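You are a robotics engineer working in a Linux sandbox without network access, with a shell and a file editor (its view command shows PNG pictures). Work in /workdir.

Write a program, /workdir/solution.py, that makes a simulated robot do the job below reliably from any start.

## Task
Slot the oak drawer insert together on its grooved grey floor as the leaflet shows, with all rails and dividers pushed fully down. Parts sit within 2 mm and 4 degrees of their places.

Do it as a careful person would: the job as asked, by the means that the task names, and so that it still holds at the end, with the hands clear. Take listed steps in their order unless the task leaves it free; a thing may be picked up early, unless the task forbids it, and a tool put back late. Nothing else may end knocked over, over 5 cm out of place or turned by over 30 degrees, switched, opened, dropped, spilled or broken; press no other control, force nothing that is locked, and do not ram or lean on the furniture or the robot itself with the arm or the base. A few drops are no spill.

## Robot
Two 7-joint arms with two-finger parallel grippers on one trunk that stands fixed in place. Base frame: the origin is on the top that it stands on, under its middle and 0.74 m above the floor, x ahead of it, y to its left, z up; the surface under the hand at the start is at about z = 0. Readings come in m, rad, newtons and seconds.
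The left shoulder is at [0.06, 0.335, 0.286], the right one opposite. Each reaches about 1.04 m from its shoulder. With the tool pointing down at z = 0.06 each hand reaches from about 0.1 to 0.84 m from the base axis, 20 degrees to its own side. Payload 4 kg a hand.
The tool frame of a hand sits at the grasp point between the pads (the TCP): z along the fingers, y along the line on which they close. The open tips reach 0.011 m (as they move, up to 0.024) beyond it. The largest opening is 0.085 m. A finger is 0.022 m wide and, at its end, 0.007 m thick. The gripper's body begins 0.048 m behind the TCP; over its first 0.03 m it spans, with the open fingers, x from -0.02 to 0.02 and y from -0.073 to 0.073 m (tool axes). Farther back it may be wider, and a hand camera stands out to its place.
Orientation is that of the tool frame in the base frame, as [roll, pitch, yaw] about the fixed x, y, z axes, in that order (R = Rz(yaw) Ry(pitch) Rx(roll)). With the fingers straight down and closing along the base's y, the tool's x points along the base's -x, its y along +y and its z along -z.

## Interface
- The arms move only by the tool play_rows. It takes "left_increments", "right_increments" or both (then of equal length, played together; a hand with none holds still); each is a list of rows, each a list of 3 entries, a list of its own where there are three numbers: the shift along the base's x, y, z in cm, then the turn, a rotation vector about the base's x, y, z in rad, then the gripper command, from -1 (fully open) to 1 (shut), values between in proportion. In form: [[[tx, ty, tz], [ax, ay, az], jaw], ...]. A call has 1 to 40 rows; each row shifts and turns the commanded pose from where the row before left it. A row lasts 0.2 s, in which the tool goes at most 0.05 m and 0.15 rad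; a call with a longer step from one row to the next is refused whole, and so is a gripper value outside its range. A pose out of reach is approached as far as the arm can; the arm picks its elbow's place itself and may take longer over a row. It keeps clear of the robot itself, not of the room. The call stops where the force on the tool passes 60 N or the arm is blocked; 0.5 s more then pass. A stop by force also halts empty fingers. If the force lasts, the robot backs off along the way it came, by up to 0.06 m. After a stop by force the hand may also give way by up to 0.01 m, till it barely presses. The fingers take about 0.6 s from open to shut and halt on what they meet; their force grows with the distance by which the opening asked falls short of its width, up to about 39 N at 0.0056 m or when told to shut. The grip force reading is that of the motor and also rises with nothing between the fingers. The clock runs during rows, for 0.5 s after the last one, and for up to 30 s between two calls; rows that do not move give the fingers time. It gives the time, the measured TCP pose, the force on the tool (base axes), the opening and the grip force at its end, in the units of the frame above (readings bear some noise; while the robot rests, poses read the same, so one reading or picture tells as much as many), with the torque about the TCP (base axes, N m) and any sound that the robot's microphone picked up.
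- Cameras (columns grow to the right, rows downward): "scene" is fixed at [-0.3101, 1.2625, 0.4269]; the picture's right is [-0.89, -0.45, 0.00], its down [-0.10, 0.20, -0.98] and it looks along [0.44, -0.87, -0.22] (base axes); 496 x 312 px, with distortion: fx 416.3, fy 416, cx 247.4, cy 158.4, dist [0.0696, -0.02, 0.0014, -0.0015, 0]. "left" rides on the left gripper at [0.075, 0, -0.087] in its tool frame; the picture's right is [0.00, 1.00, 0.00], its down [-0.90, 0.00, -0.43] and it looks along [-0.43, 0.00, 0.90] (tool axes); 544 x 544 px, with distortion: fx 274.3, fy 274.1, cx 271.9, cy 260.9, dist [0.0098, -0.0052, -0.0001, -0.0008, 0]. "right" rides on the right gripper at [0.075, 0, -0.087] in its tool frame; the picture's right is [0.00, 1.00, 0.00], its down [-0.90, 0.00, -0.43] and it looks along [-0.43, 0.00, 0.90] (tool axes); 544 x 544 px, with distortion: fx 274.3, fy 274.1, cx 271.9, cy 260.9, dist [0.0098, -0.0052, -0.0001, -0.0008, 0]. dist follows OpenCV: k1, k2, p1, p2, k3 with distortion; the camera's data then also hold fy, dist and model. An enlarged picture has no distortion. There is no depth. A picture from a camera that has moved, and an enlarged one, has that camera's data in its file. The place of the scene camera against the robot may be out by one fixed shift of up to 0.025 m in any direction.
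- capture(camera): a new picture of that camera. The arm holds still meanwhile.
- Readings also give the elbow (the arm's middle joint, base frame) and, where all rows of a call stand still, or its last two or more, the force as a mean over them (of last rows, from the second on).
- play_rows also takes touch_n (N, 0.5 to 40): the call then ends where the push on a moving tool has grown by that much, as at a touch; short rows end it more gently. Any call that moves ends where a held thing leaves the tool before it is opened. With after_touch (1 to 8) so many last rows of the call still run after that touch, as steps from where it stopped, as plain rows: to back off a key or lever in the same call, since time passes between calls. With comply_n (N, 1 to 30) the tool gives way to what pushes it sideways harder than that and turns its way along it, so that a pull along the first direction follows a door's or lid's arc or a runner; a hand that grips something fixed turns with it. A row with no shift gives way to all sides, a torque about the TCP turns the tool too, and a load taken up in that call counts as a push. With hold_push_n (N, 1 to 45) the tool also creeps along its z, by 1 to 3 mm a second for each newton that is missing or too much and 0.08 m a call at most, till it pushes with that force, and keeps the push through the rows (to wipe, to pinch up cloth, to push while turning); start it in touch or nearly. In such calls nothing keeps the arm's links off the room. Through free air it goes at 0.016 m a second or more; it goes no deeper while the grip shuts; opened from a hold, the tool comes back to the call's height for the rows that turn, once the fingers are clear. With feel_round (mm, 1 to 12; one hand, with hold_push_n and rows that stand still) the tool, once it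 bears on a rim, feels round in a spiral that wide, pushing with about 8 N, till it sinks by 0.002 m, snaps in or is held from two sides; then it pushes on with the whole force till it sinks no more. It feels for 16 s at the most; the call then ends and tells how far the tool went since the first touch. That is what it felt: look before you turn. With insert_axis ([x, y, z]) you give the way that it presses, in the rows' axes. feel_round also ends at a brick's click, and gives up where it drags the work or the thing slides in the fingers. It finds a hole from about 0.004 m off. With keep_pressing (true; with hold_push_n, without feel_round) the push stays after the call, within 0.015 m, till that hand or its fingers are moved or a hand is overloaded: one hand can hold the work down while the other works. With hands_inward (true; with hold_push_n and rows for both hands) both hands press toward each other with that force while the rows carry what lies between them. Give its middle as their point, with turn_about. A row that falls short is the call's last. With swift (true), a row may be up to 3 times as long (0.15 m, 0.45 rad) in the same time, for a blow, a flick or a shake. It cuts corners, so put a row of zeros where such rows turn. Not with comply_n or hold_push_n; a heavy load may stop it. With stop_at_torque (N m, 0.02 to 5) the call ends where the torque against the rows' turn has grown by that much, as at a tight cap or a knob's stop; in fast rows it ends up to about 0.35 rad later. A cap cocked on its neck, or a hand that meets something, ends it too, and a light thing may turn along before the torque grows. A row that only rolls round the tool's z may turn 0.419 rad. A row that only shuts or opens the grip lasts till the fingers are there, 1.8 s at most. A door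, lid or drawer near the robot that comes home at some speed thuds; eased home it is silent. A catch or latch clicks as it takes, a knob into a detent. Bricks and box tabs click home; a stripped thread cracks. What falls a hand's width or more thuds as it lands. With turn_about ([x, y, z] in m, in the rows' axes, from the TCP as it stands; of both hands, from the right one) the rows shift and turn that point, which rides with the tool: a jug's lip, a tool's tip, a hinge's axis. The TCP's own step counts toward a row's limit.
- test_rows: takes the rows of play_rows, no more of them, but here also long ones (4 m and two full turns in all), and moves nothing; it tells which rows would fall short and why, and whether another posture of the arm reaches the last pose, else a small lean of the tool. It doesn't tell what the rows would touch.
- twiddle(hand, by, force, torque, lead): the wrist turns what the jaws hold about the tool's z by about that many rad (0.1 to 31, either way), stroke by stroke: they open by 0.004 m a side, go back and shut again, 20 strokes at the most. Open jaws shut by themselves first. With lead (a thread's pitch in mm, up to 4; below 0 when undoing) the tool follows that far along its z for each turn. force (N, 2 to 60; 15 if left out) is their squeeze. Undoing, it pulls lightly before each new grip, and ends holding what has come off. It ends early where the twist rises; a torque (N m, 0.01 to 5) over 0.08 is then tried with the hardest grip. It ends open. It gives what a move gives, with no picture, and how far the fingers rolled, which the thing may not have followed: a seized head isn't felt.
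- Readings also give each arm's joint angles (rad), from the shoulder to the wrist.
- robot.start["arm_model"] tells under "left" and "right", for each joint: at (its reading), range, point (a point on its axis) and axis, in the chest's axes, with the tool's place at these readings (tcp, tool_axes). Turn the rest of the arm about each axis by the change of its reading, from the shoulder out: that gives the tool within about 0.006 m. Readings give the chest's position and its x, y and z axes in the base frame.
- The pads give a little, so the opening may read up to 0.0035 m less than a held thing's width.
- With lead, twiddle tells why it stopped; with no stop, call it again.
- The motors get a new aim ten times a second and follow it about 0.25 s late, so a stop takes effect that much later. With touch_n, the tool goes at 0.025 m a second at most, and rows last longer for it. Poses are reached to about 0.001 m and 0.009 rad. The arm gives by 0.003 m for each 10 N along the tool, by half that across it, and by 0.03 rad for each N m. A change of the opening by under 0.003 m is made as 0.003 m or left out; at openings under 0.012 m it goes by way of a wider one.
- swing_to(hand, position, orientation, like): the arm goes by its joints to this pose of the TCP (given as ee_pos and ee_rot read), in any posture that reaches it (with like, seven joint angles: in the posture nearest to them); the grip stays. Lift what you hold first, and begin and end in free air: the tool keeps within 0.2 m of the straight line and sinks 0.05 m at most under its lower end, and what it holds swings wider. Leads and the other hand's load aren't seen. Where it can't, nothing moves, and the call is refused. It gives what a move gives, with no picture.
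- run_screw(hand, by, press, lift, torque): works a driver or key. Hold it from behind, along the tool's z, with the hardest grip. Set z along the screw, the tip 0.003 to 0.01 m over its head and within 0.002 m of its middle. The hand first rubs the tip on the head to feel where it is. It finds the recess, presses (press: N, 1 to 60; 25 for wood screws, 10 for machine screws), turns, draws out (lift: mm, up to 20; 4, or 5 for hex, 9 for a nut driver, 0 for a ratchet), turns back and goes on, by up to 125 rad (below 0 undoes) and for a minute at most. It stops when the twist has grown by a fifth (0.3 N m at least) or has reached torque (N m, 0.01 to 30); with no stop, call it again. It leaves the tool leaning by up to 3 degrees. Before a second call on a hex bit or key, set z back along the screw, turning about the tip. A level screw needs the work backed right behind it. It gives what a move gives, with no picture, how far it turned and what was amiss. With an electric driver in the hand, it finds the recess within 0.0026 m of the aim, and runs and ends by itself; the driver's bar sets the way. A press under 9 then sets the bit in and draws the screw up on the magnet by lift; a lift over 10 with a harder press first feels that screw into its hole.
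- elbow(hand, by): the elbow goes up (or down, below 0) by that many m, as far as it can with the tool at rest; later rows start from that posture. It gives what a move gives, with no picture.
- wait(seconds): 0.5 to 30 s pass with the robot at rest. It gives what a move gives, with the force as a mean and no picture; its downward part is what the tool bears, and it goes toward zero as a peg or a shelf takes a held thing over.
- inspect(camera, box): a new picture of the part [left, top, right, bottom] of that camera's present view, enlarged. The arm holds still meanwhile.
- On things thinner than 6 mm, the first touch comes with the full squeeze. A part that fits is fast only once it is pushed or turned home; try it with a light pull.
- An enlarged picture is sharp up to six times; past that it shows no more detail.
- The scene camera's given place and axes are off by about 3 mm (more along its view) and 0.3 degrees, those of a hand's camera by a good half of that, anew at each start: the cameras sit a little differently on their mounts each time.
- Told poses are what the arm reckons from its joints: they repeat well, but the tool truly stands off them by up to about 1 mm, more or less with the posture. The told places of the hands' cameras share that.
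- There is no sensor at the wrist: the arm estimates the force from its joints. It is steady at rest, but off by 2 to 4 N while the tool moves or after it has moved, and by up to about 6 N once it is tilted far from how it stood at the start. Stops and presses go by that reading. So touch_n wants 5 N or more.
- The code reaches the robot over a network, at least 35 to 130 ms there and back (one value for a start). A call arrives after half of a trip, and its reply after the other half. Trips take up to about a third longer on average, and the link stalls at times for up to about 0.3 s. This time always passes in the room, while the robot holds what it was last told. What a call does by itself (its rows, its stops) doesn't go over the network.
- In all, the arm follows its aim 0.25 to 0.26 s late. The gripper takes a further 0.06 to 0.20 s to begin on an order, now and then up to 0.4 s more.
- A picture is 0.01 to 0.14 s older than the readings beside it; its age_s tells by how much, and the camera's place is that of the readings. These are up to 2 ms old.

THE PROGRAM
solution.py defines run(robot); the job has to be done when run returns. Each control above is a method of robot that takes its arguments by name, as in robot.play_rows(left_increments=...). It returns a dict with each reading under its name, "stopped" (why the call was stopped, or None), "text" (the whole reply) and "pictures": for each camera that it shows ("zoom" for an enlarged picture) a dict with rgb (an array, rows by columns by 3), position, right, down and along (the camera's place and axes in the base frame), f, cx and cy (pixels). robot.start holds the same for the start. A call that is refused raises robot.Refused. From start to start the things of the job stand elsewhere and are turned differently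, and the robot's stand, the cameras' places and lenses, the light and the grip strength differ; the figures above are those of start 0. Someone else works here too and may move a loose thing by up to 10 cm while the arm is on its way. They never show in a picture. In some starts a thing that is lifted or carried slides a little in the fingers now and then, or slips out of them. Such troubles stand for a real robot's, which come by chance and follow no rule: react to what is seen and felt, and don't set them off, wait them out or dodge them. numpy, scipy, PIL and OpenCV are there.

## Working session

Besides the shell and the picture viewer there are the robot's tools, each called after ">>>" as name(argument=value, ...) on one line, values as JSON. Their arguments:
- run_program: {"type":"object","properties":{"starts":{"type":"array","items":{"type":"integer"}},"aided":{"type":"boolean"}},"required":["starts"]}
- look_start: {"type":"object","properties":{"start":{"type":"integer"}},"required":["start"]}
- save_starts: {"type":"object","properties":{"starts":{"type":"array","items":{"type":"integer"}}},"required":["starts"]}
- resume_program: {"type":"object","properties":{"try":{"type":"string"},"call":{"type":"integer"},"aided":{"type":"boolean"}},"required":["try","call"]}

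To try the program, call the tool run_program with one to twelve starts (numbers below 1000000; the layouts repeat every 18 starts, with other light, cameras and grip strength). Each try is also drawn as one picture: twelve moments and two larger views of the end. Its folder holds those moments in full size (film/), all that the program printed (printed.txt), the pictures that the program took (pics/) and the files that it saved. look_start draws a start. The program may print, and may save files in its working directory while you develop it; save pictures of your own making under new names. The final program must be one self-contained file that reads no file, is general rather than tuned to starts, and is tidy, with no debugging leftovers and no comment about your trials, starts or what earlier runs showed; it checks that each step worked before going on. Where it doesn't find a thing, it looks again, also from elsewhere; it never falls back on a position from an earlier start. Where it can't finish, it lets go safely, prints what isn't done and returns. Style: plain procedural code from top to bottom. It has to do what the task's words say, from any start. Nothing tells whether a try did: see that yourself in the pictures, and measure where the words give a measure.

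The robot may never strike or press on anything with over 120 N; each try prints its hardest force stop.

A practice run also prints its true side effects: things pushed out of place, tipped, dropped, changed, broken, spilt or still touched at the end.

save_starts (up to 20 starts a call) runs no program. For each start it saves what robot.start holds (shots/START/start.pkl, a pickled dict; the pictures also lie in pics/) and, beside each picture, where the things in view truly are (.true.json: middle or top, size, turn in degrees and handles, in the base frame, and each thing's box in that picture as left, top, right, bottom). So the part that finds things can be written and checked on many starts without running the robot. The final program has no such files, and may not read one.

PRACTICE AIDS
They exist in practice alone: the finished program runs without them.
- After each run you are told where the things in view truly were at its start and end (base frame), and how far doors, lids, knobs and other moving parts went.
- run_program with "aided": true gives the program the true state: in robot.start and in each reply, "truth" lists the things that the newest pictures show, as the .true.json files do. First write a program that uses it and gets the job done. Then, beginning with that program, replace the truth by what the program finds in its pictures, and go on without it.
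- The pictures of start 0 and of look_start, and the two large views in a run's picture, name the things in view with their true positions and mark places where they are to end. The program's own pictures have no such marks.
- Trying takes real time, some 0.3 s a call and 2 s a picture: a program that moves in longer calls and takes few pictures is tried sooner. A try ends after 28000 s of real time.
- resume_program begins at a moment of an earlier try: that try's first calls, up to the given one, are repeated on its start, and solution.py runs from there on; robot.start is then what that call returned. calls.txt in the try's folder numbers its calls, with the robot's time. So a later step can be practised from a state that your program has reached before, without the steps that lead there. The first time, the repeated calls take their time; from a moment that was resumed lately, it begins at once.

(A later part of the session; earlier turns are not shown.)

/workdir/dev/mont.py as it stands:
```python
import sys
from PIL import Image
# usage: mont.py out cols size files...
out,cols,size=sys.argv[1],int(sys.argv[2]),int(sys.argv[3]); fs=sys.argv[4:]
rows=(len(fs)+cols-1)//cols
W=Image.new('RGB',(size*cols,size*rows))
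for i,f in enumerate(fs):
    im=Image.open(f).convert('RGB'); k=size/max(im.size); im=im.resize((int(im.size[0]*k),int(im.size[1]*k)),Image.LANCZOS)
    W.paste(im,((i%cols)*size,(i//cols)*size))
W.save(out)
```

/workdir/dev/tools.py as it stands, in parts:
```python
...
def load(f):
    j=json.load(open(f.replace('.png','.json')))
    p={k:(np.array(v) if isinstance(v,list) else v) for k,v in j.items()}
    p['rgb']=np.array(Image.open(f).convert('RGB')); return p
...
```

View /workdir/runs/003_start14/film.png

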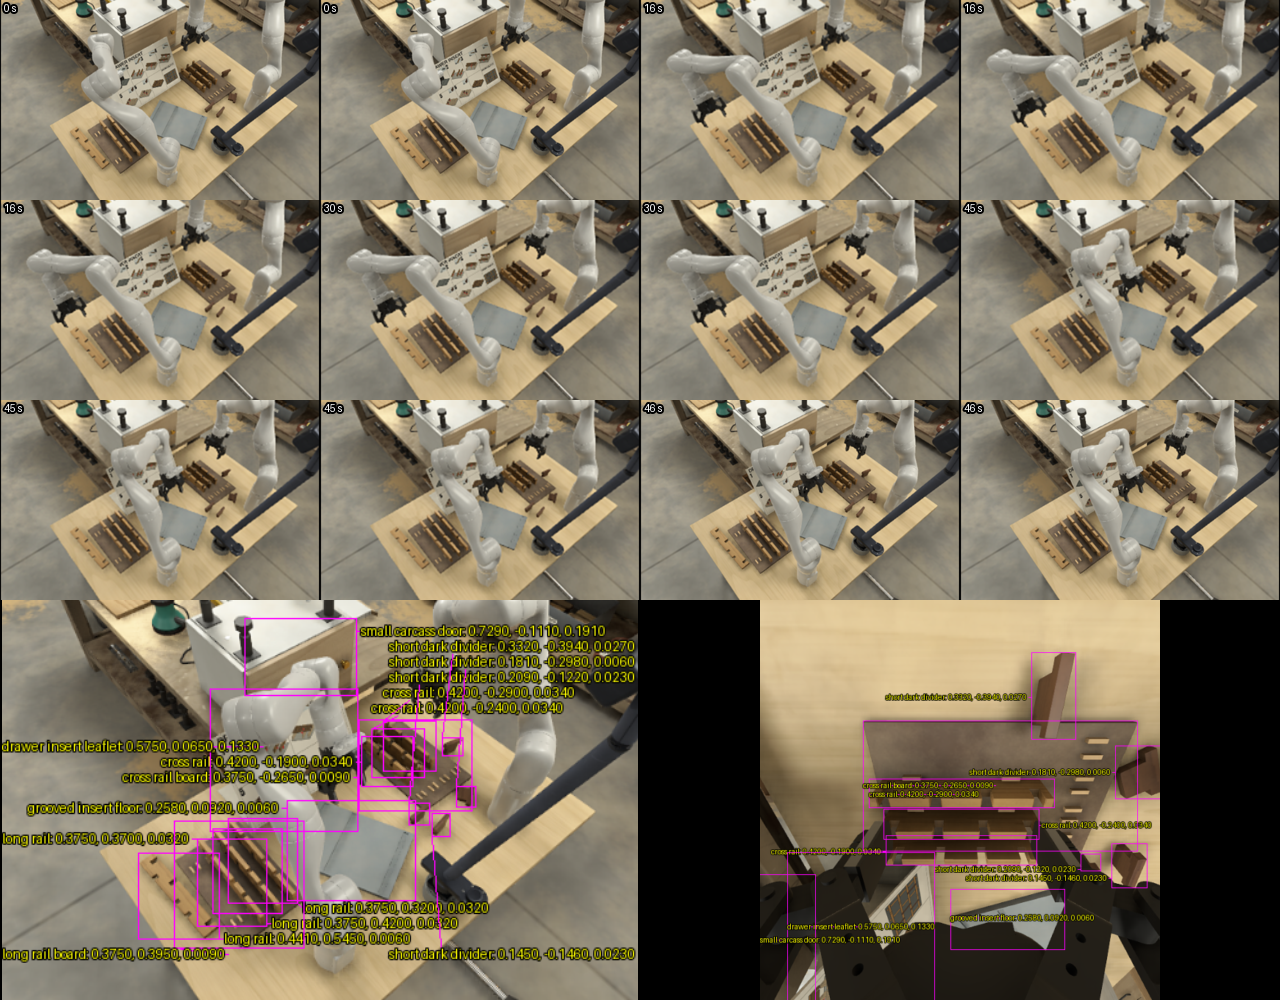

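```bash
cd /workdir; cat > dev/kin_test.py <<'E'
import pickle,numpy as np
from scipy.spatial.transform import Rotation as Rot
def fk(m,chest,q):
    T=np.eye(4)
    for i in range(7):
        R=Rot.from_rotvec(np.array(m['axis'][i])/np.linalg.norm(m['axis'][i])*(q[i]-m['at'][i])).as_matrix(); p=np.array(m['point'][i])
        A=np.eye(4);A[:3,:3]=R;A[:3,3]=p-R@p; T=T@A
    pts=T[:3,:3]@np.array(m['tcp'])+T[:3,3]+chest
    return pts,T[:3,:3]@np.array(m['tool_axes']).T
d=pickle.load(open('shots/14/start.pkl','rb'))
np.set_printoptions(precision=4,suppress=True)
for h,q,p in [('left',[-0.283, 0.737, 0.199, 1.098, 0.061, 1.723, -2.683],[0.4714, 0.5454, 0.2389]),('right',[-0.421, 0.831, -0.874, 1.621, 0.225, 1.763, 2.543],[0.3119, -0.2929, 0.2165]),('right',[0.564, 0.389, 0.88, 2.012, -0.476, 0.958, -0.993],[0.4203, -0.3372, 0.17])]:
    print(fk(d['arm_model'][h],np.array(d['chest position']),q)[0]-p)
for h in('left','right'):
    print(h,fk(d['arm_model'][h],np.array(d['chest position']),np.zeros(7)))
    print(h,fk(d['arm_model'][h],np.array(d['chest position']),[0,0.3,0,1.6,0,1.24,0]))
    print(h,fk(d['arm_model'][h],np.array(d['chest position']),[0.5,0.3,0,1.6,0,1.24,0]))
    print(h,fk(d['arm_model'][h],np.array(d['chest position']),[0,0.3,0,1.6,0,1.24,0.5]))
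E
python3 dev/kin_test.py
```

```text
[-0.0001 -0.0002 -0.0004]
[0.0005 0.0005 0.    ]
[0.     0.0003 0.0003]
left (array([0.0599, 0.3287, 1.3304]), array([[-1.    ,  0.    , -0.0001],
       [-0.    , -1.    , -0.0001],
       [-0.0001, -0.0001,  1.    ]]))
left (array([0.4824, 0.3288, 0.2766]), array([[ 1.    ,  0.0001,  0.0017],
       [ 0.0001, -1.    ,  0.0001],
       [ 0.0017, -0.0001, -1.    ]]))
left (array([0.4301, 0.1265, 0.2766]), array([[ 0.8776, -0.4793,  0.0015],
       [-0.4793, -0.8776, -0.0007],
       [ 0.0017, -0.0001, -1.    ]]))
left (array([0.4824, 0.3288, 0.2766]), array([[ 0.8776, -0.4793,  0.0017],
       [-0.4793, -0.8776,  0.0001],
       [ 0.0015, -0.0009, -1.    ]]))
right (array([ 0.0601, -0.3285,  1.3304]), array([[-1.    ,  0.0002,  0.    ],
       [-0.0002, -1.    ,  0.    ],
       [ 0.    ,  0.    ,  1.    ]]))
right (array([ 0.4823, -0.3285,  0.2766]), array([[ 1.    ,  0.0001,  0.0016],
       [ 0.0001, -1.    ,  0.    ],
       [ 0.0016, -0.    , -1.    ]]))
right (array([ 0.4299, -0.1263,  0.2766]), array([[ 0.8776,  0.4795,  0.0014],
       [ 0.4795, -0.8776,  0.0008],
       [ 0.0016, -0.    , -1.    ]]))
right (array([ 0.4823, -0.3286,  0.2766]), array([[ 0.8776,  0.4795,  0.0016],
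       [ 0.4795, -0.8776,  0.    ],
       [ 0.0014,  0.0007, -1.    ]]))
```

```bash
cd /workdir; mkdir -p src; cat > src/00_head.py <<'E'
"""Slots the oak drawer insert together on its grooved floor, in the leaflet's order.

Lengths are in metres. A pose is a 4 x 4 matrix in the base frame. A part's own
frame has x along its length, y through its thickness and z toward its top edge.
"""
import itertools

import cv2
import numpy as np
from scipy import ndimage
from scipy.spatial.transform import Rotation

HANDS = ("left", "right")
OTHER = {"left": "right", "right": "left"}
X, Y, Z = np.eye(3)
E
cat > src/10_geom.py <<'E'


# ---------------------------------------------------------------- poses

def pose(position=(0, 0, 0), turn=(0, 0, 0)):
    """A pose from a position and a rotation vector or matrix."""
    turn = np.asarray(turn, float)
    out = np.eye(4)
    out[:3, :3] = turn if turn.ndim == 2 else cv2.Rodrigues(turn)[0]
    out[:3, 3] = position
    return out


def inverse(frame):
    return pose(-frame[:3, :3].T @ frame[:3, 3], frame[:3, :3].T)


def carry(frame, points):
    return points @ frame[:3, :3].T + frame[:3, 3]


def raised(frame, height):
    return pose(Z * height) @ frame


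def unit(vectors):
    return vectors / np.maximum(np.linalg.norm(vectors, axis=-1, keepdims=True), 1e-12)


def turn_between(start, end):
    return Rotation.from_matrix(end[:3, :3] @ start[:3, :3].T).as_rotvec()


def apart(first, second):
    """Distance and angle between two poses."""
    return (np.linalg.norm(first[:3, 3] - second[:3, 3]),
            np.linalg.norm(turn_between(first, second)))


def wrapped(angle):
    return (angle + np.pi) % (2 * np.pi) - np.pi
E
cat > src/20_arm.py <<'E'


# ---------------------------------------------------------------- arm kinematics

def chain(arm, joints):
    """Tool poses, joint points and joint axes for rows of joint angles."""
    count = len(joints)
    turn = np.tile(np.eye(3), (count, 1, 1))
    shift = np.zeros((count, 3))
    points, axes = [], []
    for k in range(7):
        points.append(turn @ arm["point"][k] + shift)
        axes.append(turn @ arm["axis"][k])
        step = Rotation.from_rotvec(np.outer(joints[:, k] - arm["at"][k], arm["axis"][k]))
        turn = turn @ step.as_matrix()
        shift = points[-1] - turn @ arm["point"][k]
    tools = np.tile(np.eye(4), (count, 1, 1))
    tools[:, :3, :3] = turn @ arm["tool"][:3, :3]
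    tools[:, :3, 3] = turn @ arm["tool"][:3, 3] + shift
    return tools, np.stack(points, 1), np.stack(axes, 1)


def read_arm(start, hand):
    """The arm's model in the base frame, restated with all joints at zero."""
    told = start["arm_model"][hand]
    chest = pose(start["chest position"], np.array(start["chest axes"]).T)
    arm = {"at": np.array(told["at"]), "point": carry(chest, np.array(told["point"])),
           "axis": unit(np.array(told["axis"])) @ chest[:3, :3].T,
           "tool": chest @ pose(told["tcp"], Rotation.from_matrix(
               np.array(told["tool_axes"]).T).as_matrix())}
    tools, points, axes = chain(arm, np.zeros((1, 7)))
    return {"at": np.zeros(7), "point": points[0], "axis": axes[0], "tool": tools[0],
            "range": np.array(told["range"])}


def settle_joints(arm, tools, joints, weights, rounds=8):
    """Moves joint angles until they give the tool poses; also tells which did."""
    for _ in range(rounds):
        now, points, axes = chain(arm, joints)
        twist = Rotation.from_matrix(tools[:, :3, :3] @ now[:, :3, :3].transpose(0, 2, 1))
        miss = np.hstack([tools[:, :3, 3] - now[:, :3, 3], 0.3 * twist.as_rotvec()])
        rates = np.concatenate([np.cross(axes, now[:, None, :3, 3] - points), 0.3 * axes], 2)
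        rates = rates * weights[:, None]
        gram = rates.transpose(0, 2, 1) @ rates + 1e-5 * np.eye(6)
        step = (rates @ np.linalg.solve(gram, miss[..., None]))[..., 0] * weights
        joints = joints + np.clip(step, -0.3, 0.3)
    return joints, np.linalg.norm(miss, axis=1) < 0.001


def joint_room(arm, joints):
    """How far the joints stay from their stops and from a stretched elbow, in rad."""
    room = np.minimum(joints - arm["range"][:, 0], arm["range"][:, 1] - joints)
    return np.minimum(room.min(1), joints[:, 3] - 0.35)


def postures(arm, tools, swivel=0.0):
    """Elbow-up joint angles for tool poses, with their room (below 0: out of reach)."""
    tools = np.asarray(tools)
    point, axis = arm["point"], arm["axis"]
    upper, fore = point[3, 2] - point[1, 2], point[5, 2] - point[3, 2]
    wrist = tools[:, :3, 3] - tools[:, :3, 2] * (arm["tool"][2, 3] - point[5, 2]) - point[1]
    span = np.clip(np.linalg.norm(wrist, axis=1), 0.15, upper + fore - 0.002)
    joints = np.zeros((len(tools), 7))
    joints[:, 0] = np.arctan2(wrist[:, 1], wrist[:, 0]) * np.sign(axis[0, 2])
    joints[:, 1] = (np.arctan2(np.hypot(wrist[:, 0], wrist[:, 1]), wrist[:, 2])
                    - np.arccos((upper ** 2 + span ** 2 - fore ** 2) / (2 * upper * span)))
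    joints[:, 2] = swivel
    joints[:, 3] = np.arccos((span ** 2 - upper ** 2 - fore ** 2) / (2 * upper * fore))
    home = arm["tool"][:3, :3]
    rest = home @ chain(arm, joints)[0][:, :3, :3].transpose(0, 2, 1) @ tools[:, :3, :3] @ home.T
    joints[:, 4] = np.arctan2(rest[:, 1, 2], rest[:, 0, 2]) * np.sign(axis[4, 2])
    joints[:, 5] = np.arccos(np.clip(rest[:, 2, 2], -1, 1))
    joints[:, 6] = np.arctan2(rest[:, 2, 1], -rest[:, 2, 0]) * np.sign(axis[6, 2])
    joints, met = settle_joints(arm, tools, joints, np.array([1, 1, 0, 1, 1, 1, 1.0]))
    joints = wrapped(joints)
    return joints, np.where(met, joint_room(arm, joints), -1.0)
E
cat > dev/collect.py <<'E'

import pickle
CAMERA_ON_TOOL = pose([0.075, 0, -0.087], np.array([[0,1,0],[-0.9028,0,-0.43],[-0.43,0,0.9028]]).T)
def aim(eye,target,up,lift=0.3):
    a=unit(np.array(target,float)-eye); dn=-np.array(up,float); dn=unit(dn-a*(dn@a))
    return pose(eye,np.array([np.cross(dn,a),dn,a]).T)@pose(turn=[lift,0,0]).T@inverse(CAMERA_ON_TOOL)
def run(robot):
    arms={h:read_arm(robot.start,h) for h in HANDS}
    out=[]
    def go(h,T):
        q,room=postures(arms[h],[T])
        try:
            r=robot.swing_to(hand=h,position=T[:3,3].tolist(),orientation=Rotation.from_matrix(T[:3,:3]).as_euler('xyz').tolist(),like=q[0].tolist())
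            print(h,r['time'],room.round(2),np.abs(np.array(r[h+'_joint angles'])-q[0]).max().round(3),r['stopped'])
        except robot.Refused as e: print('refused',e,q.round(2),room)
    def snap(h,box=None):
        r=robot.capture(camera=h) if box is None else robot.inspect(camera=h,box=box)
        r['hand']=h; out.append(r); return r
    park={'left':pose([0.25,0.62,0.35],[np.pi,0,0]),'right':pose([0.25,-0.62,0.35],[np.pi,0,0])}
    go('left',park['left'])
    for h,ys in (('right',(-0.08,-0.40)),('left',(0.20,0.52))):
        for x,y,tx in ((0.54,ys[0],0.42),(0.24,ys[0],0.26),(0.24,ys[1],0.28),(0.54,ys[1],0.42)):
            go(h,aim([x,y,0.48],[tx,y,0],X)); snap(h)
        if h=='right': go(h,park[h])
    go('left',aim([0.40,0.06,0.45],[0.52,-0.04,0.05],X)); snap('left',[150,20,400,270])
    pickle.dump({'start':robot.start,'shots':out},open('survey.pkl','wb'))
E
cat src/00* src/10* src/20* dev/collect.py > solution.py; python3 - <<'E'
import pickle,numpy as np
exec(open('/workdir/solution.py').read())
d=pickle.load(open('/workdir/shots/0/start.pkl','rb'))
np.set_printoptions(precision=3,suppress=True)
for h,ys in (('right',(-0.08,-0.40)),('left',(0.20,0.52))):
    arm=read_arm(d,h)
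    Ts=[aim([x,y,0.48],[tx,y,0],X) for x,y,tx in ((0.54,ys[0],0.42),(0.24,ys[0],0.26),(0.24,ys[1],0.28),(0.54,ys[1],0.42))]
    for T in Ts: print(T[:3,3],T[:3,2])
    print(postures(arm,Ts))
E
```

```text
[ 0.457 -0.08   0.401] [-0.1    0.    -0.995]
[ 0.182 -0.08   0.381] [ 0.185  0.    -0.983]
[ 0.187 -0.4    0.378] [ 0.226  0.    -0.974]
[ 0.457 -0.4    0.401] [-0.1    0.    -0.995]
(array([[ 0.526,  0.453,  0.   ,  0.975, -0.052,  1.8  , -0.536],
       [ 1.311, -0.132,  0.   ,  1.761,  0.181,  1.466, -1.325],
       [-0.905, -0.556,  0.   ,  2.01 , -0.178,  1.545,  0.897],
       [-0.166,  0.289,  0.   ,  1.22 ,  0.017,  1.733,  0.168]]), array([0.242, 0.576, 0.497, 0.31 ]))
[0.457 0.2   0.401] [-0.1    0.    -0.995]
[0.182 0.2   0.381] [ 0.185  0.    -0.983]
[0.187 0.52  0.378] [ 0.226  0.    -0.974]
[0.457 0.52  0.401] [-0.1    0.    -0.995]
(array([[ 0.292,  0.323,  0.   ,  1.172, -0.029,  1.743, -0.296],
       [ 1.098, -0.412,  0.   ,  1.94 ,  0.166,  1.528, -1.098],
       [-1.287, -0.28 ,  0.   ,  1.884, -0.219,  1.475,  1.302],
       [-0.421,  0.377,  0.   ,  1.092,  0.042,  1.764,  0.427]]), array([0.299, 0.514, 0.567, 0.278]))
```

>>> run_program(starts=[10], aided=true)

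```text
start 10: the program ran to its end; ended at 56 s after 20 calls; force stops 0; side effects: none; picture: runs/004_start10/film.png
truly, at the start (base frame, m): grooved insert floor middle [0.274, 0.025, 0.006], turned -35.0 degrees; cross rail middle [0.47, -0.24, 0.034], turned 0.0 degrees; cross rail middle [0.47, -0.29, 0.034], turned 0.0 degrees; cross rail middle [0.47, -0.34, 0.034], turned 0.0 degrees; long rail middle [0.425, 0.42, 0.032], turned 0.0 degrees; long rail middle [0.425, 0.37, 0.032], turned 0.0 degrees; long rail middle [0.425, 0.32, 0.032], turned 0.0 degrees; long rail middle [0.474, 0.345, 0.032], turned -180.0 degrees; short dark divider middle [0.291, -0.194, 0.023], turned 176.0 degrees; short dark divider middle [0.171, -0.139, 0.023], turned 122.0 degrees; short dark divider middle [0.384, -0.444, 0.027], turned 110.0 degrees; short dark divider middle [0.527, -0.377, 0.032], turned -179.0 degrees; drawer insert leaflet middle [0.625, 0.015, 0.133], turned -90.0 degrees; cross rail board middle [0.425, -0.315, 0.009], turned -90.0 degrees; small carcass door middle [0.779, -0.161, 0.191], turned to 0.0 degrees (shut 0.0, open 100.0); long rail board middle [0.425, 0.345, 0.009], turned -90.0 degrees
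truly, at the end (base frame, m): grooved insert floor middle [0.274, 0.025, 0.006], turned -35.0 degrees; cross rail middle [0.47, -0.24, 0.034], turned 0.0 degrees; cross rail middle [0.47, -0.29, 0.034], turned 0.0 degrees; cross rail middle [0.47, -0.34, 0.034], turned 0.0 degrees; long rail middle [0.425, 0.42, 0.032], turned 0.0 degrees; long rail middle [0.425, 0.37, 0.032], turned 0.0 degrees; long rail middle [0.425, 0.32, 0.032], turned 0.0 degrees; long rail middle [0.474, 0.345, 0.032], turned -180.0 degrees; short dark divider middle [0.291, -0.194, 0.023], turned 176.0 degrees; short dark divider middle [0.171, -0.139, 0.023], turned 122.0 degrees; short dark divider middle [0.384, -0.444, 0.027], turned 110.0 degrees; short dark divider middle [0.527, -0.377, 0.032], turned -179.0 degrees; drawer insert leaflet middle [0.625, 0.015, 0.133], turned -90.0 degrees
truly, parts that move: small carcass door turns from 0 (shut) to 100 (open) degrees: 0 at the start, 0 to 0 on the way, 0 at the end; front right foot stem slides from 0 (shut) to 10 (open) mm: -0 at the start, -0 to -0 on the way, -0 at the end; front left foot stem slides from 0 (shut) to 10 (open) mm: -0 at the start, -0 to -0 on the way, -0 at the end; front left foot turns from 0 (shut) to 720 (open) degrees: -0 at the start, -0 to -0 on the way, -0 at the end; front right foot turns from 0 (shut) to 720 (open) degrees: -0 at the start, -0 to -0 on the way, -0 at the end
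left 4.9 [0.62] 0.038 None
right 14.5 [0.24] 0.004 None
right 17.7 [0.58] 0.107 None
right 25.1 [0.5] 0.019 None
right 28.2 [0.31] 0.024 None
right 31.5 [0.62] 0.108 None
left 36.0 [0.3] 0.031 None
left 39.2 [0.51] 0.061 None
left 47.0 [0.57] 0.029 None
left 50.4 [0.28] 0.037 None
left 55.7 [0.64] 0.259 None
```

```bash
cd /workdir; ls runs/*_start10
```

```text
calls.txt
film
film.png
pics
printed.txt
solution.py
survey.pkl
```

```bash
cd /workdir; python3 dev/mont.py /tmp/a.png 3 544 $(ls runs/004_start10/pics/0*.png | grep -v 000_); python3 -c "
import pickle,numpy as np
from scipy.spatial.transform import Rotation as Rot
d=pickle.load(open('runs/004_start10/survey.pkl','rb'))
for r in [dict(d['start'],hand='left'),dict(d['start'],hand='right')]+d['shots']:
    c=r['hand']; p=r['pictures'].get(c) or r['pictures']['zoom']; R=Rot.from_euler('xyz',r[c+'_ee_rot']).as_matrix()
    print(c,(R.T@(p['position']-r[c+'_ee_pos'])).round(4),(R.T@p['along']).round(3),(R.T@p['right']).round(3))
"
```

```text
left [ 0.0745  0.0001 -0.0872] [-0.43   0.001  0.903] [ 0.001  1.    -0.   ]
right [ 0.0746  0.0004 -0.0874] [-0.43   0.002  0.903] [-0.     1.    -0.002]Traceback (most recent call last):
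  File "<string>", line 6, in <module>
    c=r['hand']; p=r['pictures'].get(c) or r['pictures']['zoom']; R=Rot.from_euler('xyz',r[c+'_ee_rot']).as_matrix()
                                                                                         ~^^^^^^^^^^^^^
KeyError: 'right_ee_rot'
```

View /tmp/a.png

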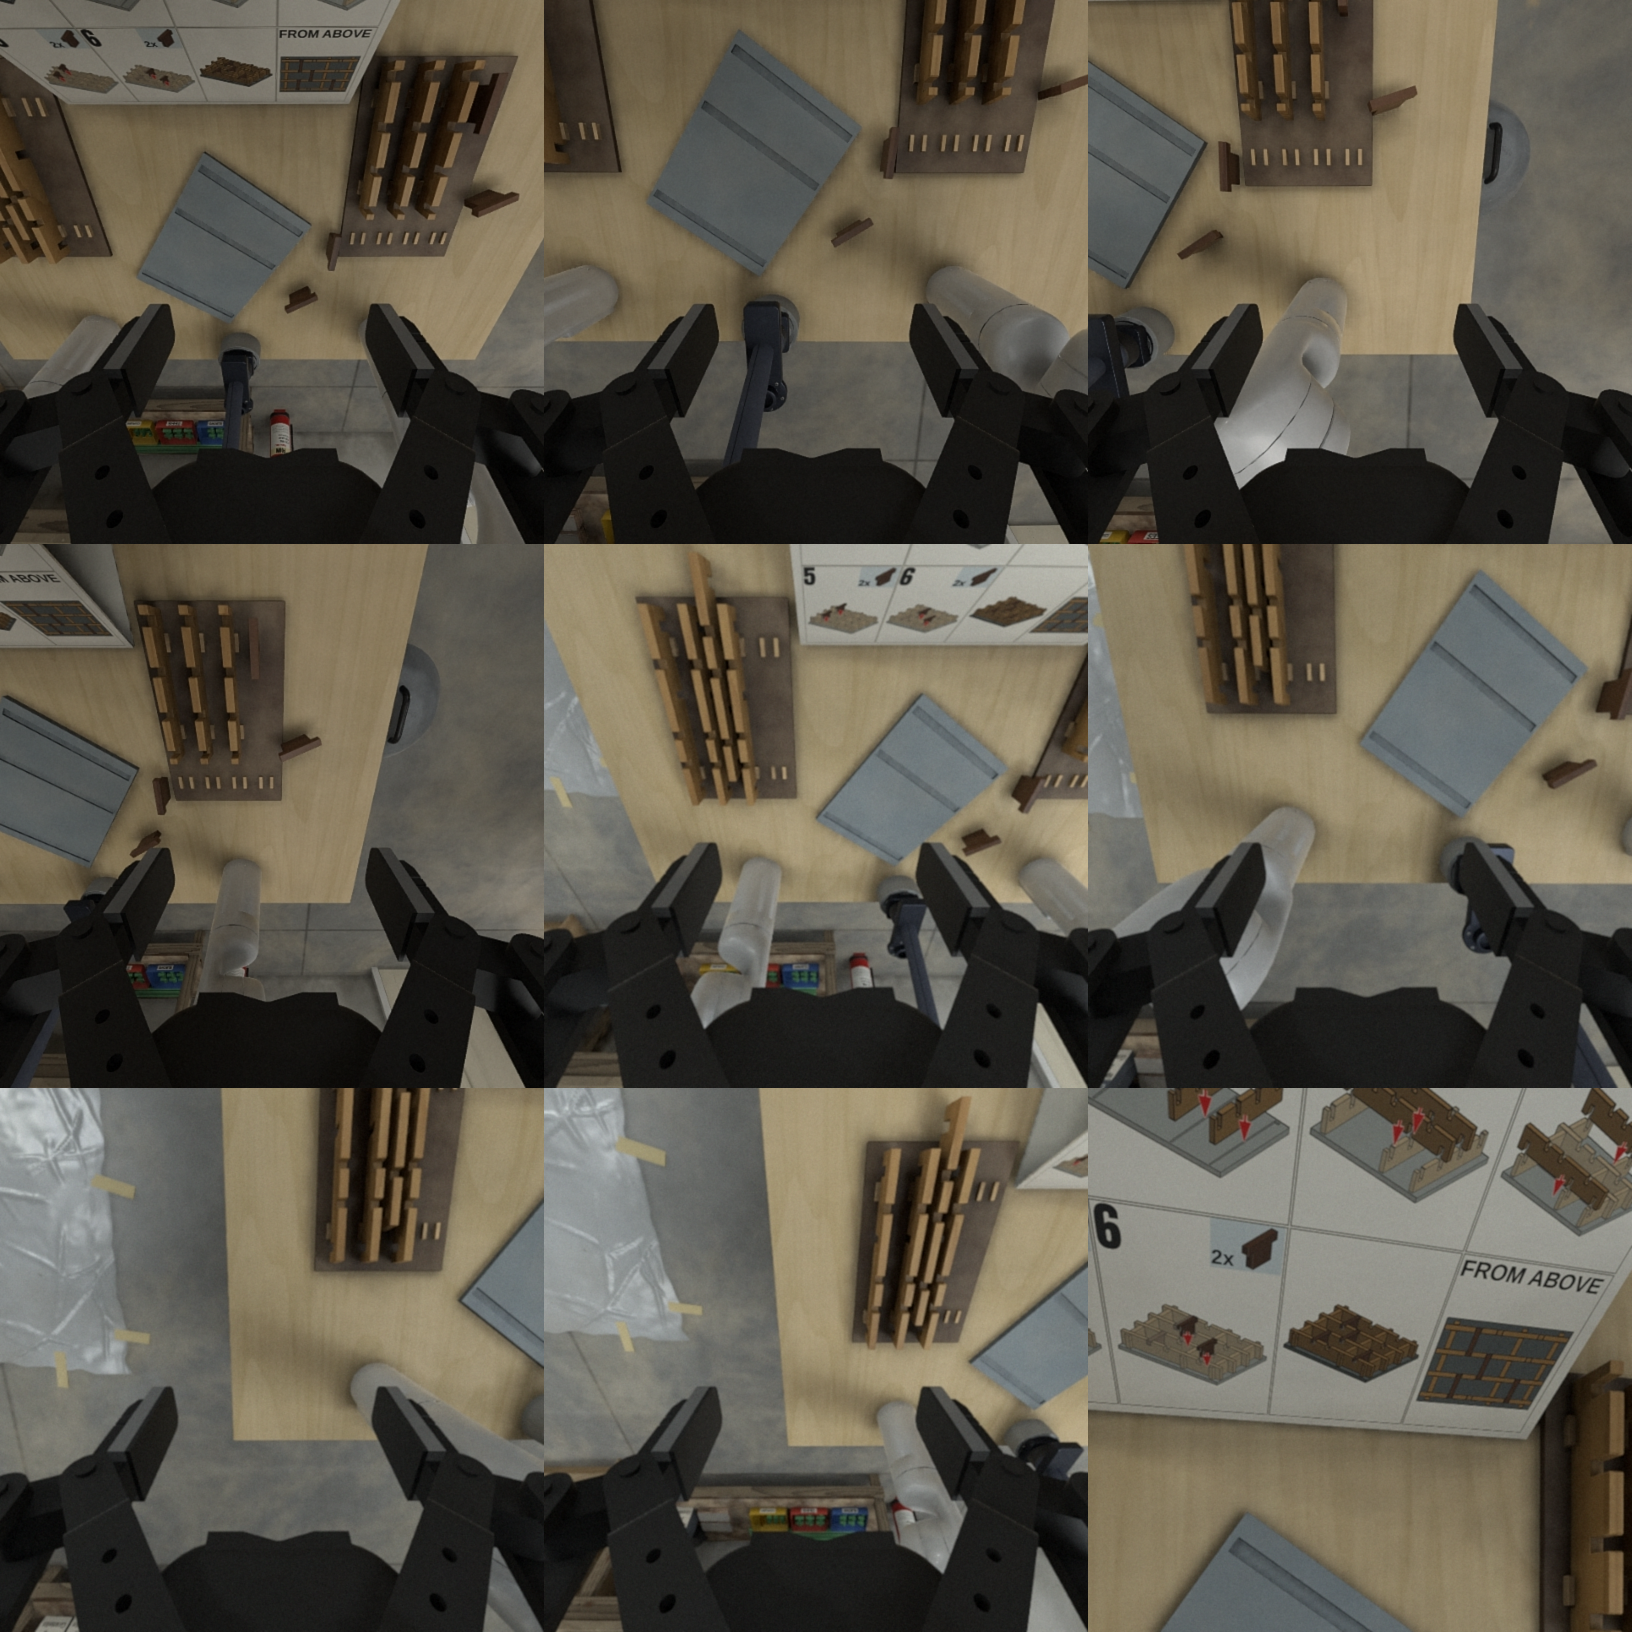

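```bash
cd /workdir; cat > dev/ex2.py <<'E'

import pickle
CAMERA_ON_TOOL = pose([0.075, 0, -0.087], np.array([[0,1,0],[-0.9028,0,-0.43],[-0.43,0,0.9028]]).T)
def aim(eye,target,up,lift=0.38):
    a=unit(np.array(target,float)-eye); dn=-np.array(up,float); dn=unit(dn-a*(dn@a))
    return pose(eye,np.array([np.cross(dn,a),dn,a]).T)@pose(turn=[lift,0,0]).T@inverse(CAMERA_ON_TOOL)
np.set_printoptions(precision=4,suppress=True,linewidth=150)
def run(robot):
    arms={h:read_arm(robot.start,h) for h in HANDS}
    S=dict(robot.start)
    def tool(h): return pose(S[h+'_ee_pos'],Rotation.from_euler('xyz',S[h+'_ee_rot']).as_matrix())
    def go(h,T,sw=0.0):
        q,room=postures(arms[h],[T],sw)
        try:
            r=robot.swing_to(hand=h,position=T[:3,3].tolist(),orientation=Rotation.from_matrix(T[:3,:3]).as_euler('xyz').tolist(),like=q[0].tolist()); S.update(r)
        except robot.Refused as e: print('refused',e,q.round(2),room)
    def mv(h,T,jaw=-1,step=0.04,extra=0,**k):
        A=tool(h); d=T[:3,3]-A[:3,3]; w=turn_between(A,T); n=int(max(1,np.ceil(np.linalg.norm(d)/step),np.ceil(np.linalg.norm(w)/0.14)))
        r=robot.play_rows(**{h+'_increments':[[(d*100/n).tolist(),(w/n).tolist(),jaw]]*n+[[[0,0,0],[0,0,0],jaw]]*extra},**k); S.update(r)
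        B=tool(h); print(h,r['time'],'err mm',((B[:3,3]-T[:3,3])*1000).round(1),'mrad',(turn_between(T,B)*1000).round(0),'F',r[h+'_contact_force'],'gap',r[h+'_finger_gap'],r[h+'_grip_force'],r['stopped']); return r
    def cam(h):
        p=robot.inspect(camera=h,box=[0,0,544,544])['pictures']['zoom']; T=tool(h)
        print('cam',T[:3,:3].T@(p['position']-T[:3,3]),T[:3,:3].T@p['along'],p['f'],p['cx'],p['cy'],p['rgb'].shape)
    go('right',pose([0.3,-0.5,0.3],[np.pi,0,0]))
    T=pose([0.3,0.2,0.1],[np.pi,0,0]); go('left',raised(T,0.1)); cam('left')
    for i in range(4): mv('left',T)
    for d,w in (([0.0003,0,0],0),([0,0.0003,0],0),([-0.0003,0,0],0),([0,0,0],0.003),([0,0,0],-0.003),([0,0,-0.02],0)):
        T=pose(T[:3,3]+d,pose(turn=[0,0,w])[:3,:3]@T[:3,:3]); mv('left',T); mv('left',T)
    cam('left')
    print('zero rows')
    for i in range(2): mv('left',tool('left'))
    print('contact')
    T=pose([0.2,0.22,0.05],[np.pi,0,0]); T=pose([0.32,0.10,0.06],[np.pi,0,0]); mv('left',T,1,extra=4)
    r=mv('left',raised(T,-0.04),1,step=0.004,touch_n=6); print(r['text'][:300]); print(tool('left')[:3,3])
    mv('left',tool('left'),1,extra=2); print(tool('left')[:3,3])
    mv('left',raised(tool('left'),-0.004),1,step=0.002,extra=2); print(tool('left')[:3,3])
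    mv('left',tool('left'),1,extra=2); print(tool('left')[:3,3])
    r=mv('left',tool('left'),1,extra=4,hold_push_n=15); print(tool('left')[:3,3], r['text'][:200])
    mv('left',T,1)
    T=pose([0.33,0.12,0.25],[np.pi,0,0]); mv('left',T,1)
    for jaw in (0.9,0.8,0.6,0.4,0.2,0,-0.2,-0.4,-0.6,-0.8,-1): mv('left',T,jaw)
    go('right',aim([0.33,-0.28,0.30],[0.33,0.12,0.30],Z))
    robot.inspect(camera='right',box=[192,62,352,222])
    T=pose([0.33,0.12,0.25],pose(turn=[0,0,np.pi/2])[:3,:3]@T[:3,:3])
    for jaw in (-1,-0.3,0.4,0.7):
        mv('left',T,jaw,extra=2); mv('left',T,jaw)
        robot.inspect(camera='right',box=[192,62,352,222])
    go('right',aim([0.1,-0.55,0.35],[0.0,0.0,0.25],Z)); robot.inspect(camera='right',box=[120,0,424,304])
    print(robot.test_rows(left_increments=[[[-30,-12,-10],[0,0,0],0]])['text'])
E
cat src/00* src/10* src/20* dev/ex2.py > solution.py
```

```text
(no output)
```

>>> run_program(starts=[0], aided=true)

```text
start 0: the program ran to its end; ended at 85 s after 58 calls; force stops 0; side effects: none; picture: runs/005_start0/film.png
truly, at the start (base frame, m): grooved insert floor middle [0.344, 0.068, 0.006], turned -91.0 degrees; cross rail middle [0.42, -0.19, 0.034], turned 0.0 degrees; cross rail middle [0.42, -0.24, 0.034], turned 0.0 degrees; cross rail middle [0.42, -0.29, 0.034], turned 0.0 degrees; long rail middle [0.392, 0.478, 0.032], turned -1.0 degrees; long rail middle [0.39, 0.428, 0.032], turned -1.0 degrees; long rail middle [0.389, 0.378, 0.032], turned -1.0 degrees; long rail middle [0.388, 0.328, 0.032], turned -1.0 degrees; short dark divider middle [0.077, -0.086, 0.023], turned -114.0 degrees; short dark divider middle [0.114, -0.184, 0.023], turned -179.0 degrees; short dark divider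 middle [0.22, -0.299, 0.032], turned 140.0 degrees; short dark divider middle [0.241, -0.404, 0.006], turned 133.0 degrees; drawer insert leaflet middle [0.575, 0.065, 0.133], turned -90.0 degrees; small carcass door middle [0.729, -0.111, 0.191], turned to 0.0 degrees (shut 0.0, open 100.0); cross rail board middle [0.375, -0.265, 0.009], turned -90.0 degrees; front left foot stem middle [0.79, 0.04, 0.402], slid to -0.0 (shut 0.0, open 0.01)
truly, at the end (base frame, m): grooved insert floor middle [0.344, 0.068, 0.006], turned -91.0 degrees; cross rail middle [0.42, -0.19, 0.034], turned 0.0 degrees; cross rail middle [0.42, -0.24, 0.034], turned 0.0 degrees; cross rail middle [0.42, -0.29, 0.034], turned 0.0 degrees; long rail middle [0.392, 0.478, 0.032], turned -1.0 degrees; long rail middle [0.39, 0.428, 0.032], turned -1.0 degrees; long rail middle [0.389, 0.378, 0.032], turned -1.0 degrees; long rail middle [0.388, 0.328, 0.032], turned -1.0 degrees; short dark divider middle [0.077, -0.086, 0.023], turned -114.0 degrees; short dark divider middle [0.114, -0.184, 0.023], turned -179.0 degrees; short dark divider middle [0.22, -0.299, 0.032], turned 140.0 degrees; short dark divider middle [0.241, -0.404, 0.006], turned 133.0 degrees; drawer insert leaflet middle [0.575, 0.065, 0.133], turned -90.0 degrees; long rail board middle [0.39, 0.403, 0.009], turned -91.0 degrees; cross rail board middle [0.375, -0.265, 0.009], turned -90.0 degrees
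truly, parts that move: small carcass door turns from 0 (shut) to 100 (open) degrees: 0 at the start, 0 to 0 on the way, 0 at the end; front left foot stem slides from 0 (shut) to 10 (open) mm: -0 at the start, -0 to -0 on the way, -0 at the end; front left foot turns from 0 (shut) to 720 (open) degrees: -0 at the start, -0 to -0 on the way, -0 at the end
0.0998 0.0356]
left 40.0 err mm [0. 0. 0.] mrad [0. 0. 0.] F [-0.9, 0.2, 9.7] gap 0.0 29.0 None
[0.3207 0.0998 0.0356]
left 41.6 err mm [0. 0. 0.] mrad [0. 0. 0.] F [-1.6, 0.6, 15.0] gap 0.0 28.4 None
[0.3207 0.0998 0.0356] time: 41.6
left_ee_pos: [0.3207, 0.0998, 0.0356]
left_ee_rot: [-3.141, -0.002, -0.002]
left_contact_force: [-1.6, 0.6, 15.0]
left_mean force: [-1.48, 0.64, 14.3]
left_wrist_torque: [-0.21, 0.05, 0.06]
left 42.5 err mm [-0.1  1.  -6.1] mrad [ 2. -2. -2.] F [0.7, -0.4, -1.0] gap 0.0 30.3 None
left 44.1 err mm [-0.4 -0.1 -0.1] mrad [-6.  2.  0.] F [0.1, 0.9, -1.0] gap 0.0 30.2 None
left 45.4 err mm [ 0.5 -0.4 -0.3] mrad [ 4.  7. -0.] F [-0.6, 0.0, -0.6] gap 0.0038 0.0 None
left 46.7 err mm [ 0.1  0.5 -0.3] mrad [-0. -6. -0.] F [-0.8, 0.0, -1.2] gap 0.008 0.0 None
left 48.1 err mm [-0.2 -0.1  0.3] mrad [-0. -6. -0.] F [0.7, 0.0, -1.4] gap 0.0168 0.0 None
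left 48.9 err mm [-0.1  0.1  0.3] mrad [ 3.  7. -2.] F [0.8, -0.6, -0.9] gap 0.0259 0.0 None
left 50.2 err mm [ 0.  -0.2  0. ] mrad [-4.  2. -2.] F [0.8, -1.3, -0.3] gap 0.0339 0.1 None
left 51.5 err mm [-0.1 -0.3  0. ] mrad [-0. -5.  5.] F [0.7, 1.2, -0.1] gap 0.0427 0.0 None
left 52.9 err mm [ 0.   0.2 -0.2] mrad [2. 2. 3.] F [0.7, 1.0, -0.4] gap 0.0508 0.0 None
left 54.2 err mm [ 0.1  0.2 -0.5] mrad [ 2.  2. -6.] F [0.0, 1.0, -0.9] gap 0.0598 0.1 None
left 55.5 err mm [-0.1  0.1  0.5] mrad [2. 2. 4.] F [0.4, 0.9, -0.2] gap 0.0679 0.1 None
left 56.9 err mm [ 0.4 -0.5  0.8] mrad [-6. -2.  4.] F [0.5, 1.0, -0.5] gap 0.0766 0.0 None
left 58.2 err mm [ 0.   0.1 -0.8] mrad [ 2.  2. -5.] F [0.5, -0.3, -0.3] gap 0.0847 0.1 None
left 73.1 err mm [0.2 0.4 0.6] mrad [1. 0. 3.] F [0.9, 0.3, -0.7] gap 0.0847 0.0 None
left 74.0 err mm [-0.9 -0.2 -0.4] mrad [ 2.  1. -6.] F [0.7, -0.6, -1.6] gap 0.0847 0.0 None
left 75.3 err mm [0.1 0.5 0. ] mrad [2. 2. 3.] F [0.0, -0.4, -2.2] gap 0.0549 0.1 None
left 76.1 err mm [ 0.7 -0.7  0.6] mrad [ 2. -1.  3.] F [0.4, -0.3, -1.1] gap 0.0549 0.0 None
left 77.5 err mm [-0.3 -0.1 -0.3] mrad [-6. -4. -5.] F [1.2, -0.3, -1.0] gap 0.0259 0.0 None
left 78.5 err mm [-0.6  0.4 -0.2] mrad [2. 1. 3.] F [0.4, -0.5, -1.1] gap 0.0259 0.1 None
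left 79.9 err mm [-0.1 -0.4 -0.2] mrad [ 2. -0. -5.] F [0.1, -0.3, -1.5] gap 0.0129 0.0 None
left 80.8 err mm [1.5 0.4 0.5] mrad [-2.  5.  2.] F [-0.1, 1.2, -0.2] gap 0.0129 0.1 None
left hand would fall short: row 1 (row 1: the arm would meet the robot's body; short by 0.024 m and 0.0 rad; no clear posture reaches the last pose from here)
```

```bash
cd /workdir; cat runs/005_start0/printed.txt | head -c 3500;  ls runs/005_start0/pics/*zoom.png
```

```text
cam [ 0.0759  0.     -0.0872] [-0.4308 -0.0003  0.9024] 273.4 270.9 260.5 (544, 544, 3)
left 17.1 err mm [0.  0.8 0.3] mrad [-1.  0. -2.] F [-0.3, 0.5, -0.1] gap 0.0851 0.1 None
left 17.9 err mm [ 0.3  0.  -0.2] mrad [-1. -2. -2.] F [0.5, -0.6, -0.9] gap 0.0851 0.1 None
left 18.8 err mm [-0.8 -0.5 -0.2] mrad [ 0. -2.  7.] F [1.2, -0.4, -0.8] gap 0.0851 0.0 None
left 19.7 err mm [0.4 0.3 0. ] mrad [2. 7. 2.] F [0.0, 0.0, -0.5] gap 0.0851 0.1 None
left 20.6 err mm [-0.1  0.2  0.3] mrad [-2. -4. -7.] F [0.5, 0.7, 0.0] gap 0.0851 0.0 None
left 21.4 err mm [ 0.2 -0.7  0.1] mrad [ 0. -2.  5.] F [-0.7, -0.3, 0.0] gap 0.0851 0.1 None
left 22.3 err mm [-0.3  0.   0.2] mrad [ 0. -2.  5.] F [0.1, -1.4, -1.0] gap 0.0851 0.1 None
left 23.1 err mm [ 0.6  0.4 -0.8] mrad [-4.  7. -3.] F [0.0, -0.9, -1.6] gap 0.0851 0.2 None
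left 23.9 err mm [-0.5 -0.2  0.4] mrad [ 0. -2. -6.] F [-0.3, 0.0, -1.3] gap 0.0851 0.0 None
left 24.8 err mm [-0.1  0.  -0.6] mrad [6. 2. 2.] F [-0.6, 1.1, -1.4] gap 0.0851 0.0 None
left 25.6 err mm [0.1 0.3 1.2] mrad [-4. -4. -0.] F [1.3, -0.2, -0.9] gap 0.0851 0.1 None
left 26.4 err mm [ 0.1  0.1 -0.3] mrad [ 6.  2. -2.] F [0.3, 0.8, -1.0] gap 0.0851 0.2 None
left 27.3 err mm [ 0.1  0.3 -0.3] mrad [-4. -2.  4.] F [0.1, 0.7, -0.1] gap 0.0851 0.1 None
left 28.1 err mm [ 0.1  0.3 -0.3] mrad [-4. -2.  2.] F [0.1, 0.7, -0.1] gap 0.0851 0.0 None
left 29.0 err mm [ 0.  -0.5  0.4] mrad [ 6.  5. -5.] F [-0.1, -0.8, -0.9] gap 0.0851 0.0 None
left 29.8 err mm [-0.1 -0.5  0.1] mrad [-4.  2.  5.] F [-0.2, -0.1, 0.3] gap 0.0851 0.1 None
cam [ 0.0759  0.0002 -0.0868] [-0.4303 -0.0005  0.9027] 273.4 270.9 260.5 (544, 544, 3)
zero rows
left 30.8 err mm [ 0.1 -0.1  0.1] mrad [0. 0. 0.] F [0.2, 0.1, 0.1] gap 0.0851 0.1 None
left 31.6 err mm [0. 0. 0.] mrad [0. 0. 0.] F [0.1, 0.0, 0.4] gap 0.0851 0.1 None
contact
left 33.7 err mm [-0.5  0.3 -0.3] mrad [ 2. -2. -2.] F [0.0, 1.0, -1.1] gap 0.0 29.9 None
left 35.9 err mm [ 0.6 -0.2 15.7] mrad [ 2. -2. -2.] F [0.5, 0.0, -0.2] gap 0.0 30.3 stopped in row 8 (left hand): the force on the tool changed by as much as was asked; the commanded pose now lies on the row's line, as far along as the tool got
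time: 35.9
left_ee_pos: [0.3206, 0.0998, 0.0357]
left_ee_rot: [-3.14, -0.002, -0.002]
left_contact_force: [0.5, 0.0, -0.2]
left_wrist_torque: [-0.25, -0.02, 0.02]
left_finger_gap: 0.0
left_grip_force: 30.3
left_joint angles: [0.726, 0.581, 0.007, 2.18, -0.002, 0.379, -0.717]
left_elbow: [0.2361, 0.1
[0.3206 0.0998 0.0357]
left 37.3 err mm [-0.1  0.1  0. ] mrad [0. 0. 0.] F [0.2, 0.0, -0.4] gap 0.0 30.0 None
[0.3205 0.0999 0.0357]
left 38.8 err mm [ 0.2 -0.1  3.9] mrad [-1.  0. -0.] F [-0.8, 0.1, 9.9] gap 0.0 29.2 None
[0.3207 0.0998 0.0356]
left 40.0 err mm [0. 0. 0.] mrad [0. 0. 0.] F [-0.9, 0.2, 9.7] gap 0.0 29.0 None
[0.3207 0.0998 0.0356]
left 41.6 err mm [0. 0. 0.] mrad [0. 0. 0.] F [-1.6, 0.6, 15.0] gap 0.0 28.4 None
[0.3207 0.0998 0.0356] time: 41.6
left_ee_pos: [0.3207, 0.0998, 0.0356]
left_ee_rot: [-3.141, -0.002, -0.002]
left_contact_force: [-1.6, 0.6, 15.0]
left_mean force: [-1.48, 0.64, 14.3]
left_wrist_torque: [-0.21, 0.05, 0.06]
left 42.5 err mm [-0.1  1.  -6.1] mrad [ 2. -2. -2.] F [0.7, -0.4, -1.0] gap 0.0 30.3 None
left 44.1 err mm [-0.4 -0.1 -0.1] mrad [-6.  2.  0.] F [0.1, 0.9, -1.0] gap 0.0 30.2 None
left 45.4 err mm [ 0.5 -0.4 -0.3] mrad [ 4.  7. -0.] F [-0.6, 0.0, -0.6] gap 0.0038 0.0 None
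left 46.7 err mm [ 0.1  0.5 -0.3] mrad [-0. -6. -0.] F [-0.8, 0.0, -1.2] gap 0.008 0.0 None
left 48.1runs/005_start0/pics/005_zoom.png
runs/005_start0/pics/024_zoom.png
runs/005_start0/pics/053_zoom.png
runs/005_start0/pics/056_zoom.png
runs/005_start0/pics/060_zoom.png
runs/005_start0/pics/063_zoom.png
runs/005_start0/pics/067_zoom.png
runs/005_start0/pics/069_zoom.png
```

```bash
cd /workdir; python3 dev/mont.py /tmp/a.png 3 544 $(ls runs/005_start0/pics/*zoom.png | tail -6); python3 - <<'E'
s=open('/workdir/dev/ex2.py').read()
s=s[:s.index("    go('right',pose")]+'''
    T=pose([0.33,0.2,0.15],[np.pi,0,0]); go('left',T)
    log=[]
    C=[T]
    def st(d,w,n=1,extra=0,**k):
        d=np.array(d,float); w=np.array(w,float)
        r=robot.play_rows(left_increments=[[(d*100/n).tolist(),(w/n).tolist(),-1]]*n+[[[0,0,0],[0,0,0],-1]]*extra,**k); S.update(r)
        C[0]=pose(C[0][:3,3]+d,pose(turn=w)[:3,:3]@C[0][:3,:3]); B=tool('left')
        log.append((d,w,n,C[0],B,r['left_joint angles']))
    st([0,0,0],[0,0,0])
    for s in (1,-1):
        for i in range(14): st([0,0,0],[0,0,s*0.001])
    for s in (1,-1):
        for i in range(12): st([s*0.0002,0,0],[0,0,0])
    for i in range(3):
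        st([0,0,0.03],[0,0,0],3); st([0,0,-0.03],[0,0,0],3); st([0,0,0],[0,0,0],1,4)
    for i in range(2):
        st([0,0,0.03],[0,0,0.05],3); st([0,0,-0.03],[0,0,-0.05],3); st([0,0,-0.01],[0,0,0],5); st([0,0,-0.01],[0,0,0],5); st([0,0,0.02],[0,0,0],5)
    for i in range(2):
        st([0,0,0],[0,0,0.03],3); st([0,0,0],[0,0,-0.03],3)
    pickle.dump((robot.start,log),open('log.pkl','wb'))
'''
open('/workdir/dev/ex3.py','w').write(s)
E
cat src/00* src/10* src/20* dev/ex3.py > solution.py
```

```text
(no output)
```

>>> run_program(starts=[0], aided=true)

```text
start 0: the program ran to its end; ended at 86 s after 77 calls; force stops 0; side effects: none; picture: runs/006_start0/film.png
truly, at the start (base frame, m): grooved insert floor middle [0.344, 0.068, 0.006], turned -91.0 degrees; cross rail middle [0.42, -0.19, 0.034], turned 0.0 degrees; cross rail middle [0.42, -0.24, 0.034], turned 0.0 degrees; cross rail middle [0.42, -0.29, 0.034], turned 0.0 degrees; long rail middle [0.392, 0.478, 0.032], turned -1.0 degrees; long rail middle [0.39, 0.428, 0.032], turned -1.0 degrees; long rail middle [0.389, 0.378, 0.032], turned -1.0 degrees; long rail middle [0.388, 0.328, 0.032], turned -1.0 degrees; short dark divider middle [0.077, -0.086, 0.023], turned -114.0 degrees; short dark divider middle [0.114, -0.184, 0.023], turned -179.0 degrees; short dark divider middle [0.22, -0.299, 0.032], turned 140.0 degrees; short dark divider middle [0.241, -0.404, 0.006], turned 133.0 degrees; drawer insert leaflet middle [0.575, 0.065, 0.133], turned -90.0 degrees; small carcass door middle [0.729, -0.111, 0.191], turned to 0.0 degrees (shut 0.0, open 100.0); cross rail board middle [0.375, -0.265, 0.009], turned -90.0 degrees; front left foot stem middle [0.79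, 0.04, 0.402], slid to -0.0 (shut 0.0, open 0.01)
truly, at the end (base frame, m): grooved insert floor middle [0.344, 0.068, 0.006], turned -91.0 degrees; cross rail middle [0.42, -0.19, 0.034], turned 0.0 degrees; cross rail middle [0.42, -0.24, 0.034], turned 0.0 degrees; cross rail middle [0.42, -0.29, 0.034], turned 0.0 degrees; long rail middle [0.392, 0.478, 0.032], turned -1.0 degrees; long rail middle [0.39, 0.428, 0.032], turned -1.0 degrees; long rail middle [0.389, 0.378, 0.032], turned -1.0 degrees; long rail middle [0.388, 0.328, 0.032], turned -1.0 degrees; short dark divider middle [0.077, -0.086, 0.023], turned -114.0 degrees; short dark divider middle [0.114, -0.184, 0.023], turned -179.0 degrees; short dark divider middle [0.22, -0.299, 0.032], turned 140.0 degrees; short dark divider middle [0.241, -0.404, 0.006], turned 133.0 degrees; long rail board middle [0.39, 0.403, 0.009], turned -91.0 degrees; drawer insert leaflet middle [0.575, 0.065, 0.133], turned -90.0 degrees; small carcass door middle [0.729, -0.111, 0.191], turned to 0.0 degrees (shut 0.0, open 100.0); cross rail board middle [0.375, -0.265, 0.009], turned -90.0 degrees
truly, parts that move: small carcass door turns from 0 (shut) to 100 (open) degrees: 0 at the start, 0 to 0 on the way, 0 at the end; front left foot stem slides from 0 (shut) to 10 (open) mm: -0 at the start, -0 to -0 on the way, -0 at the end
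```

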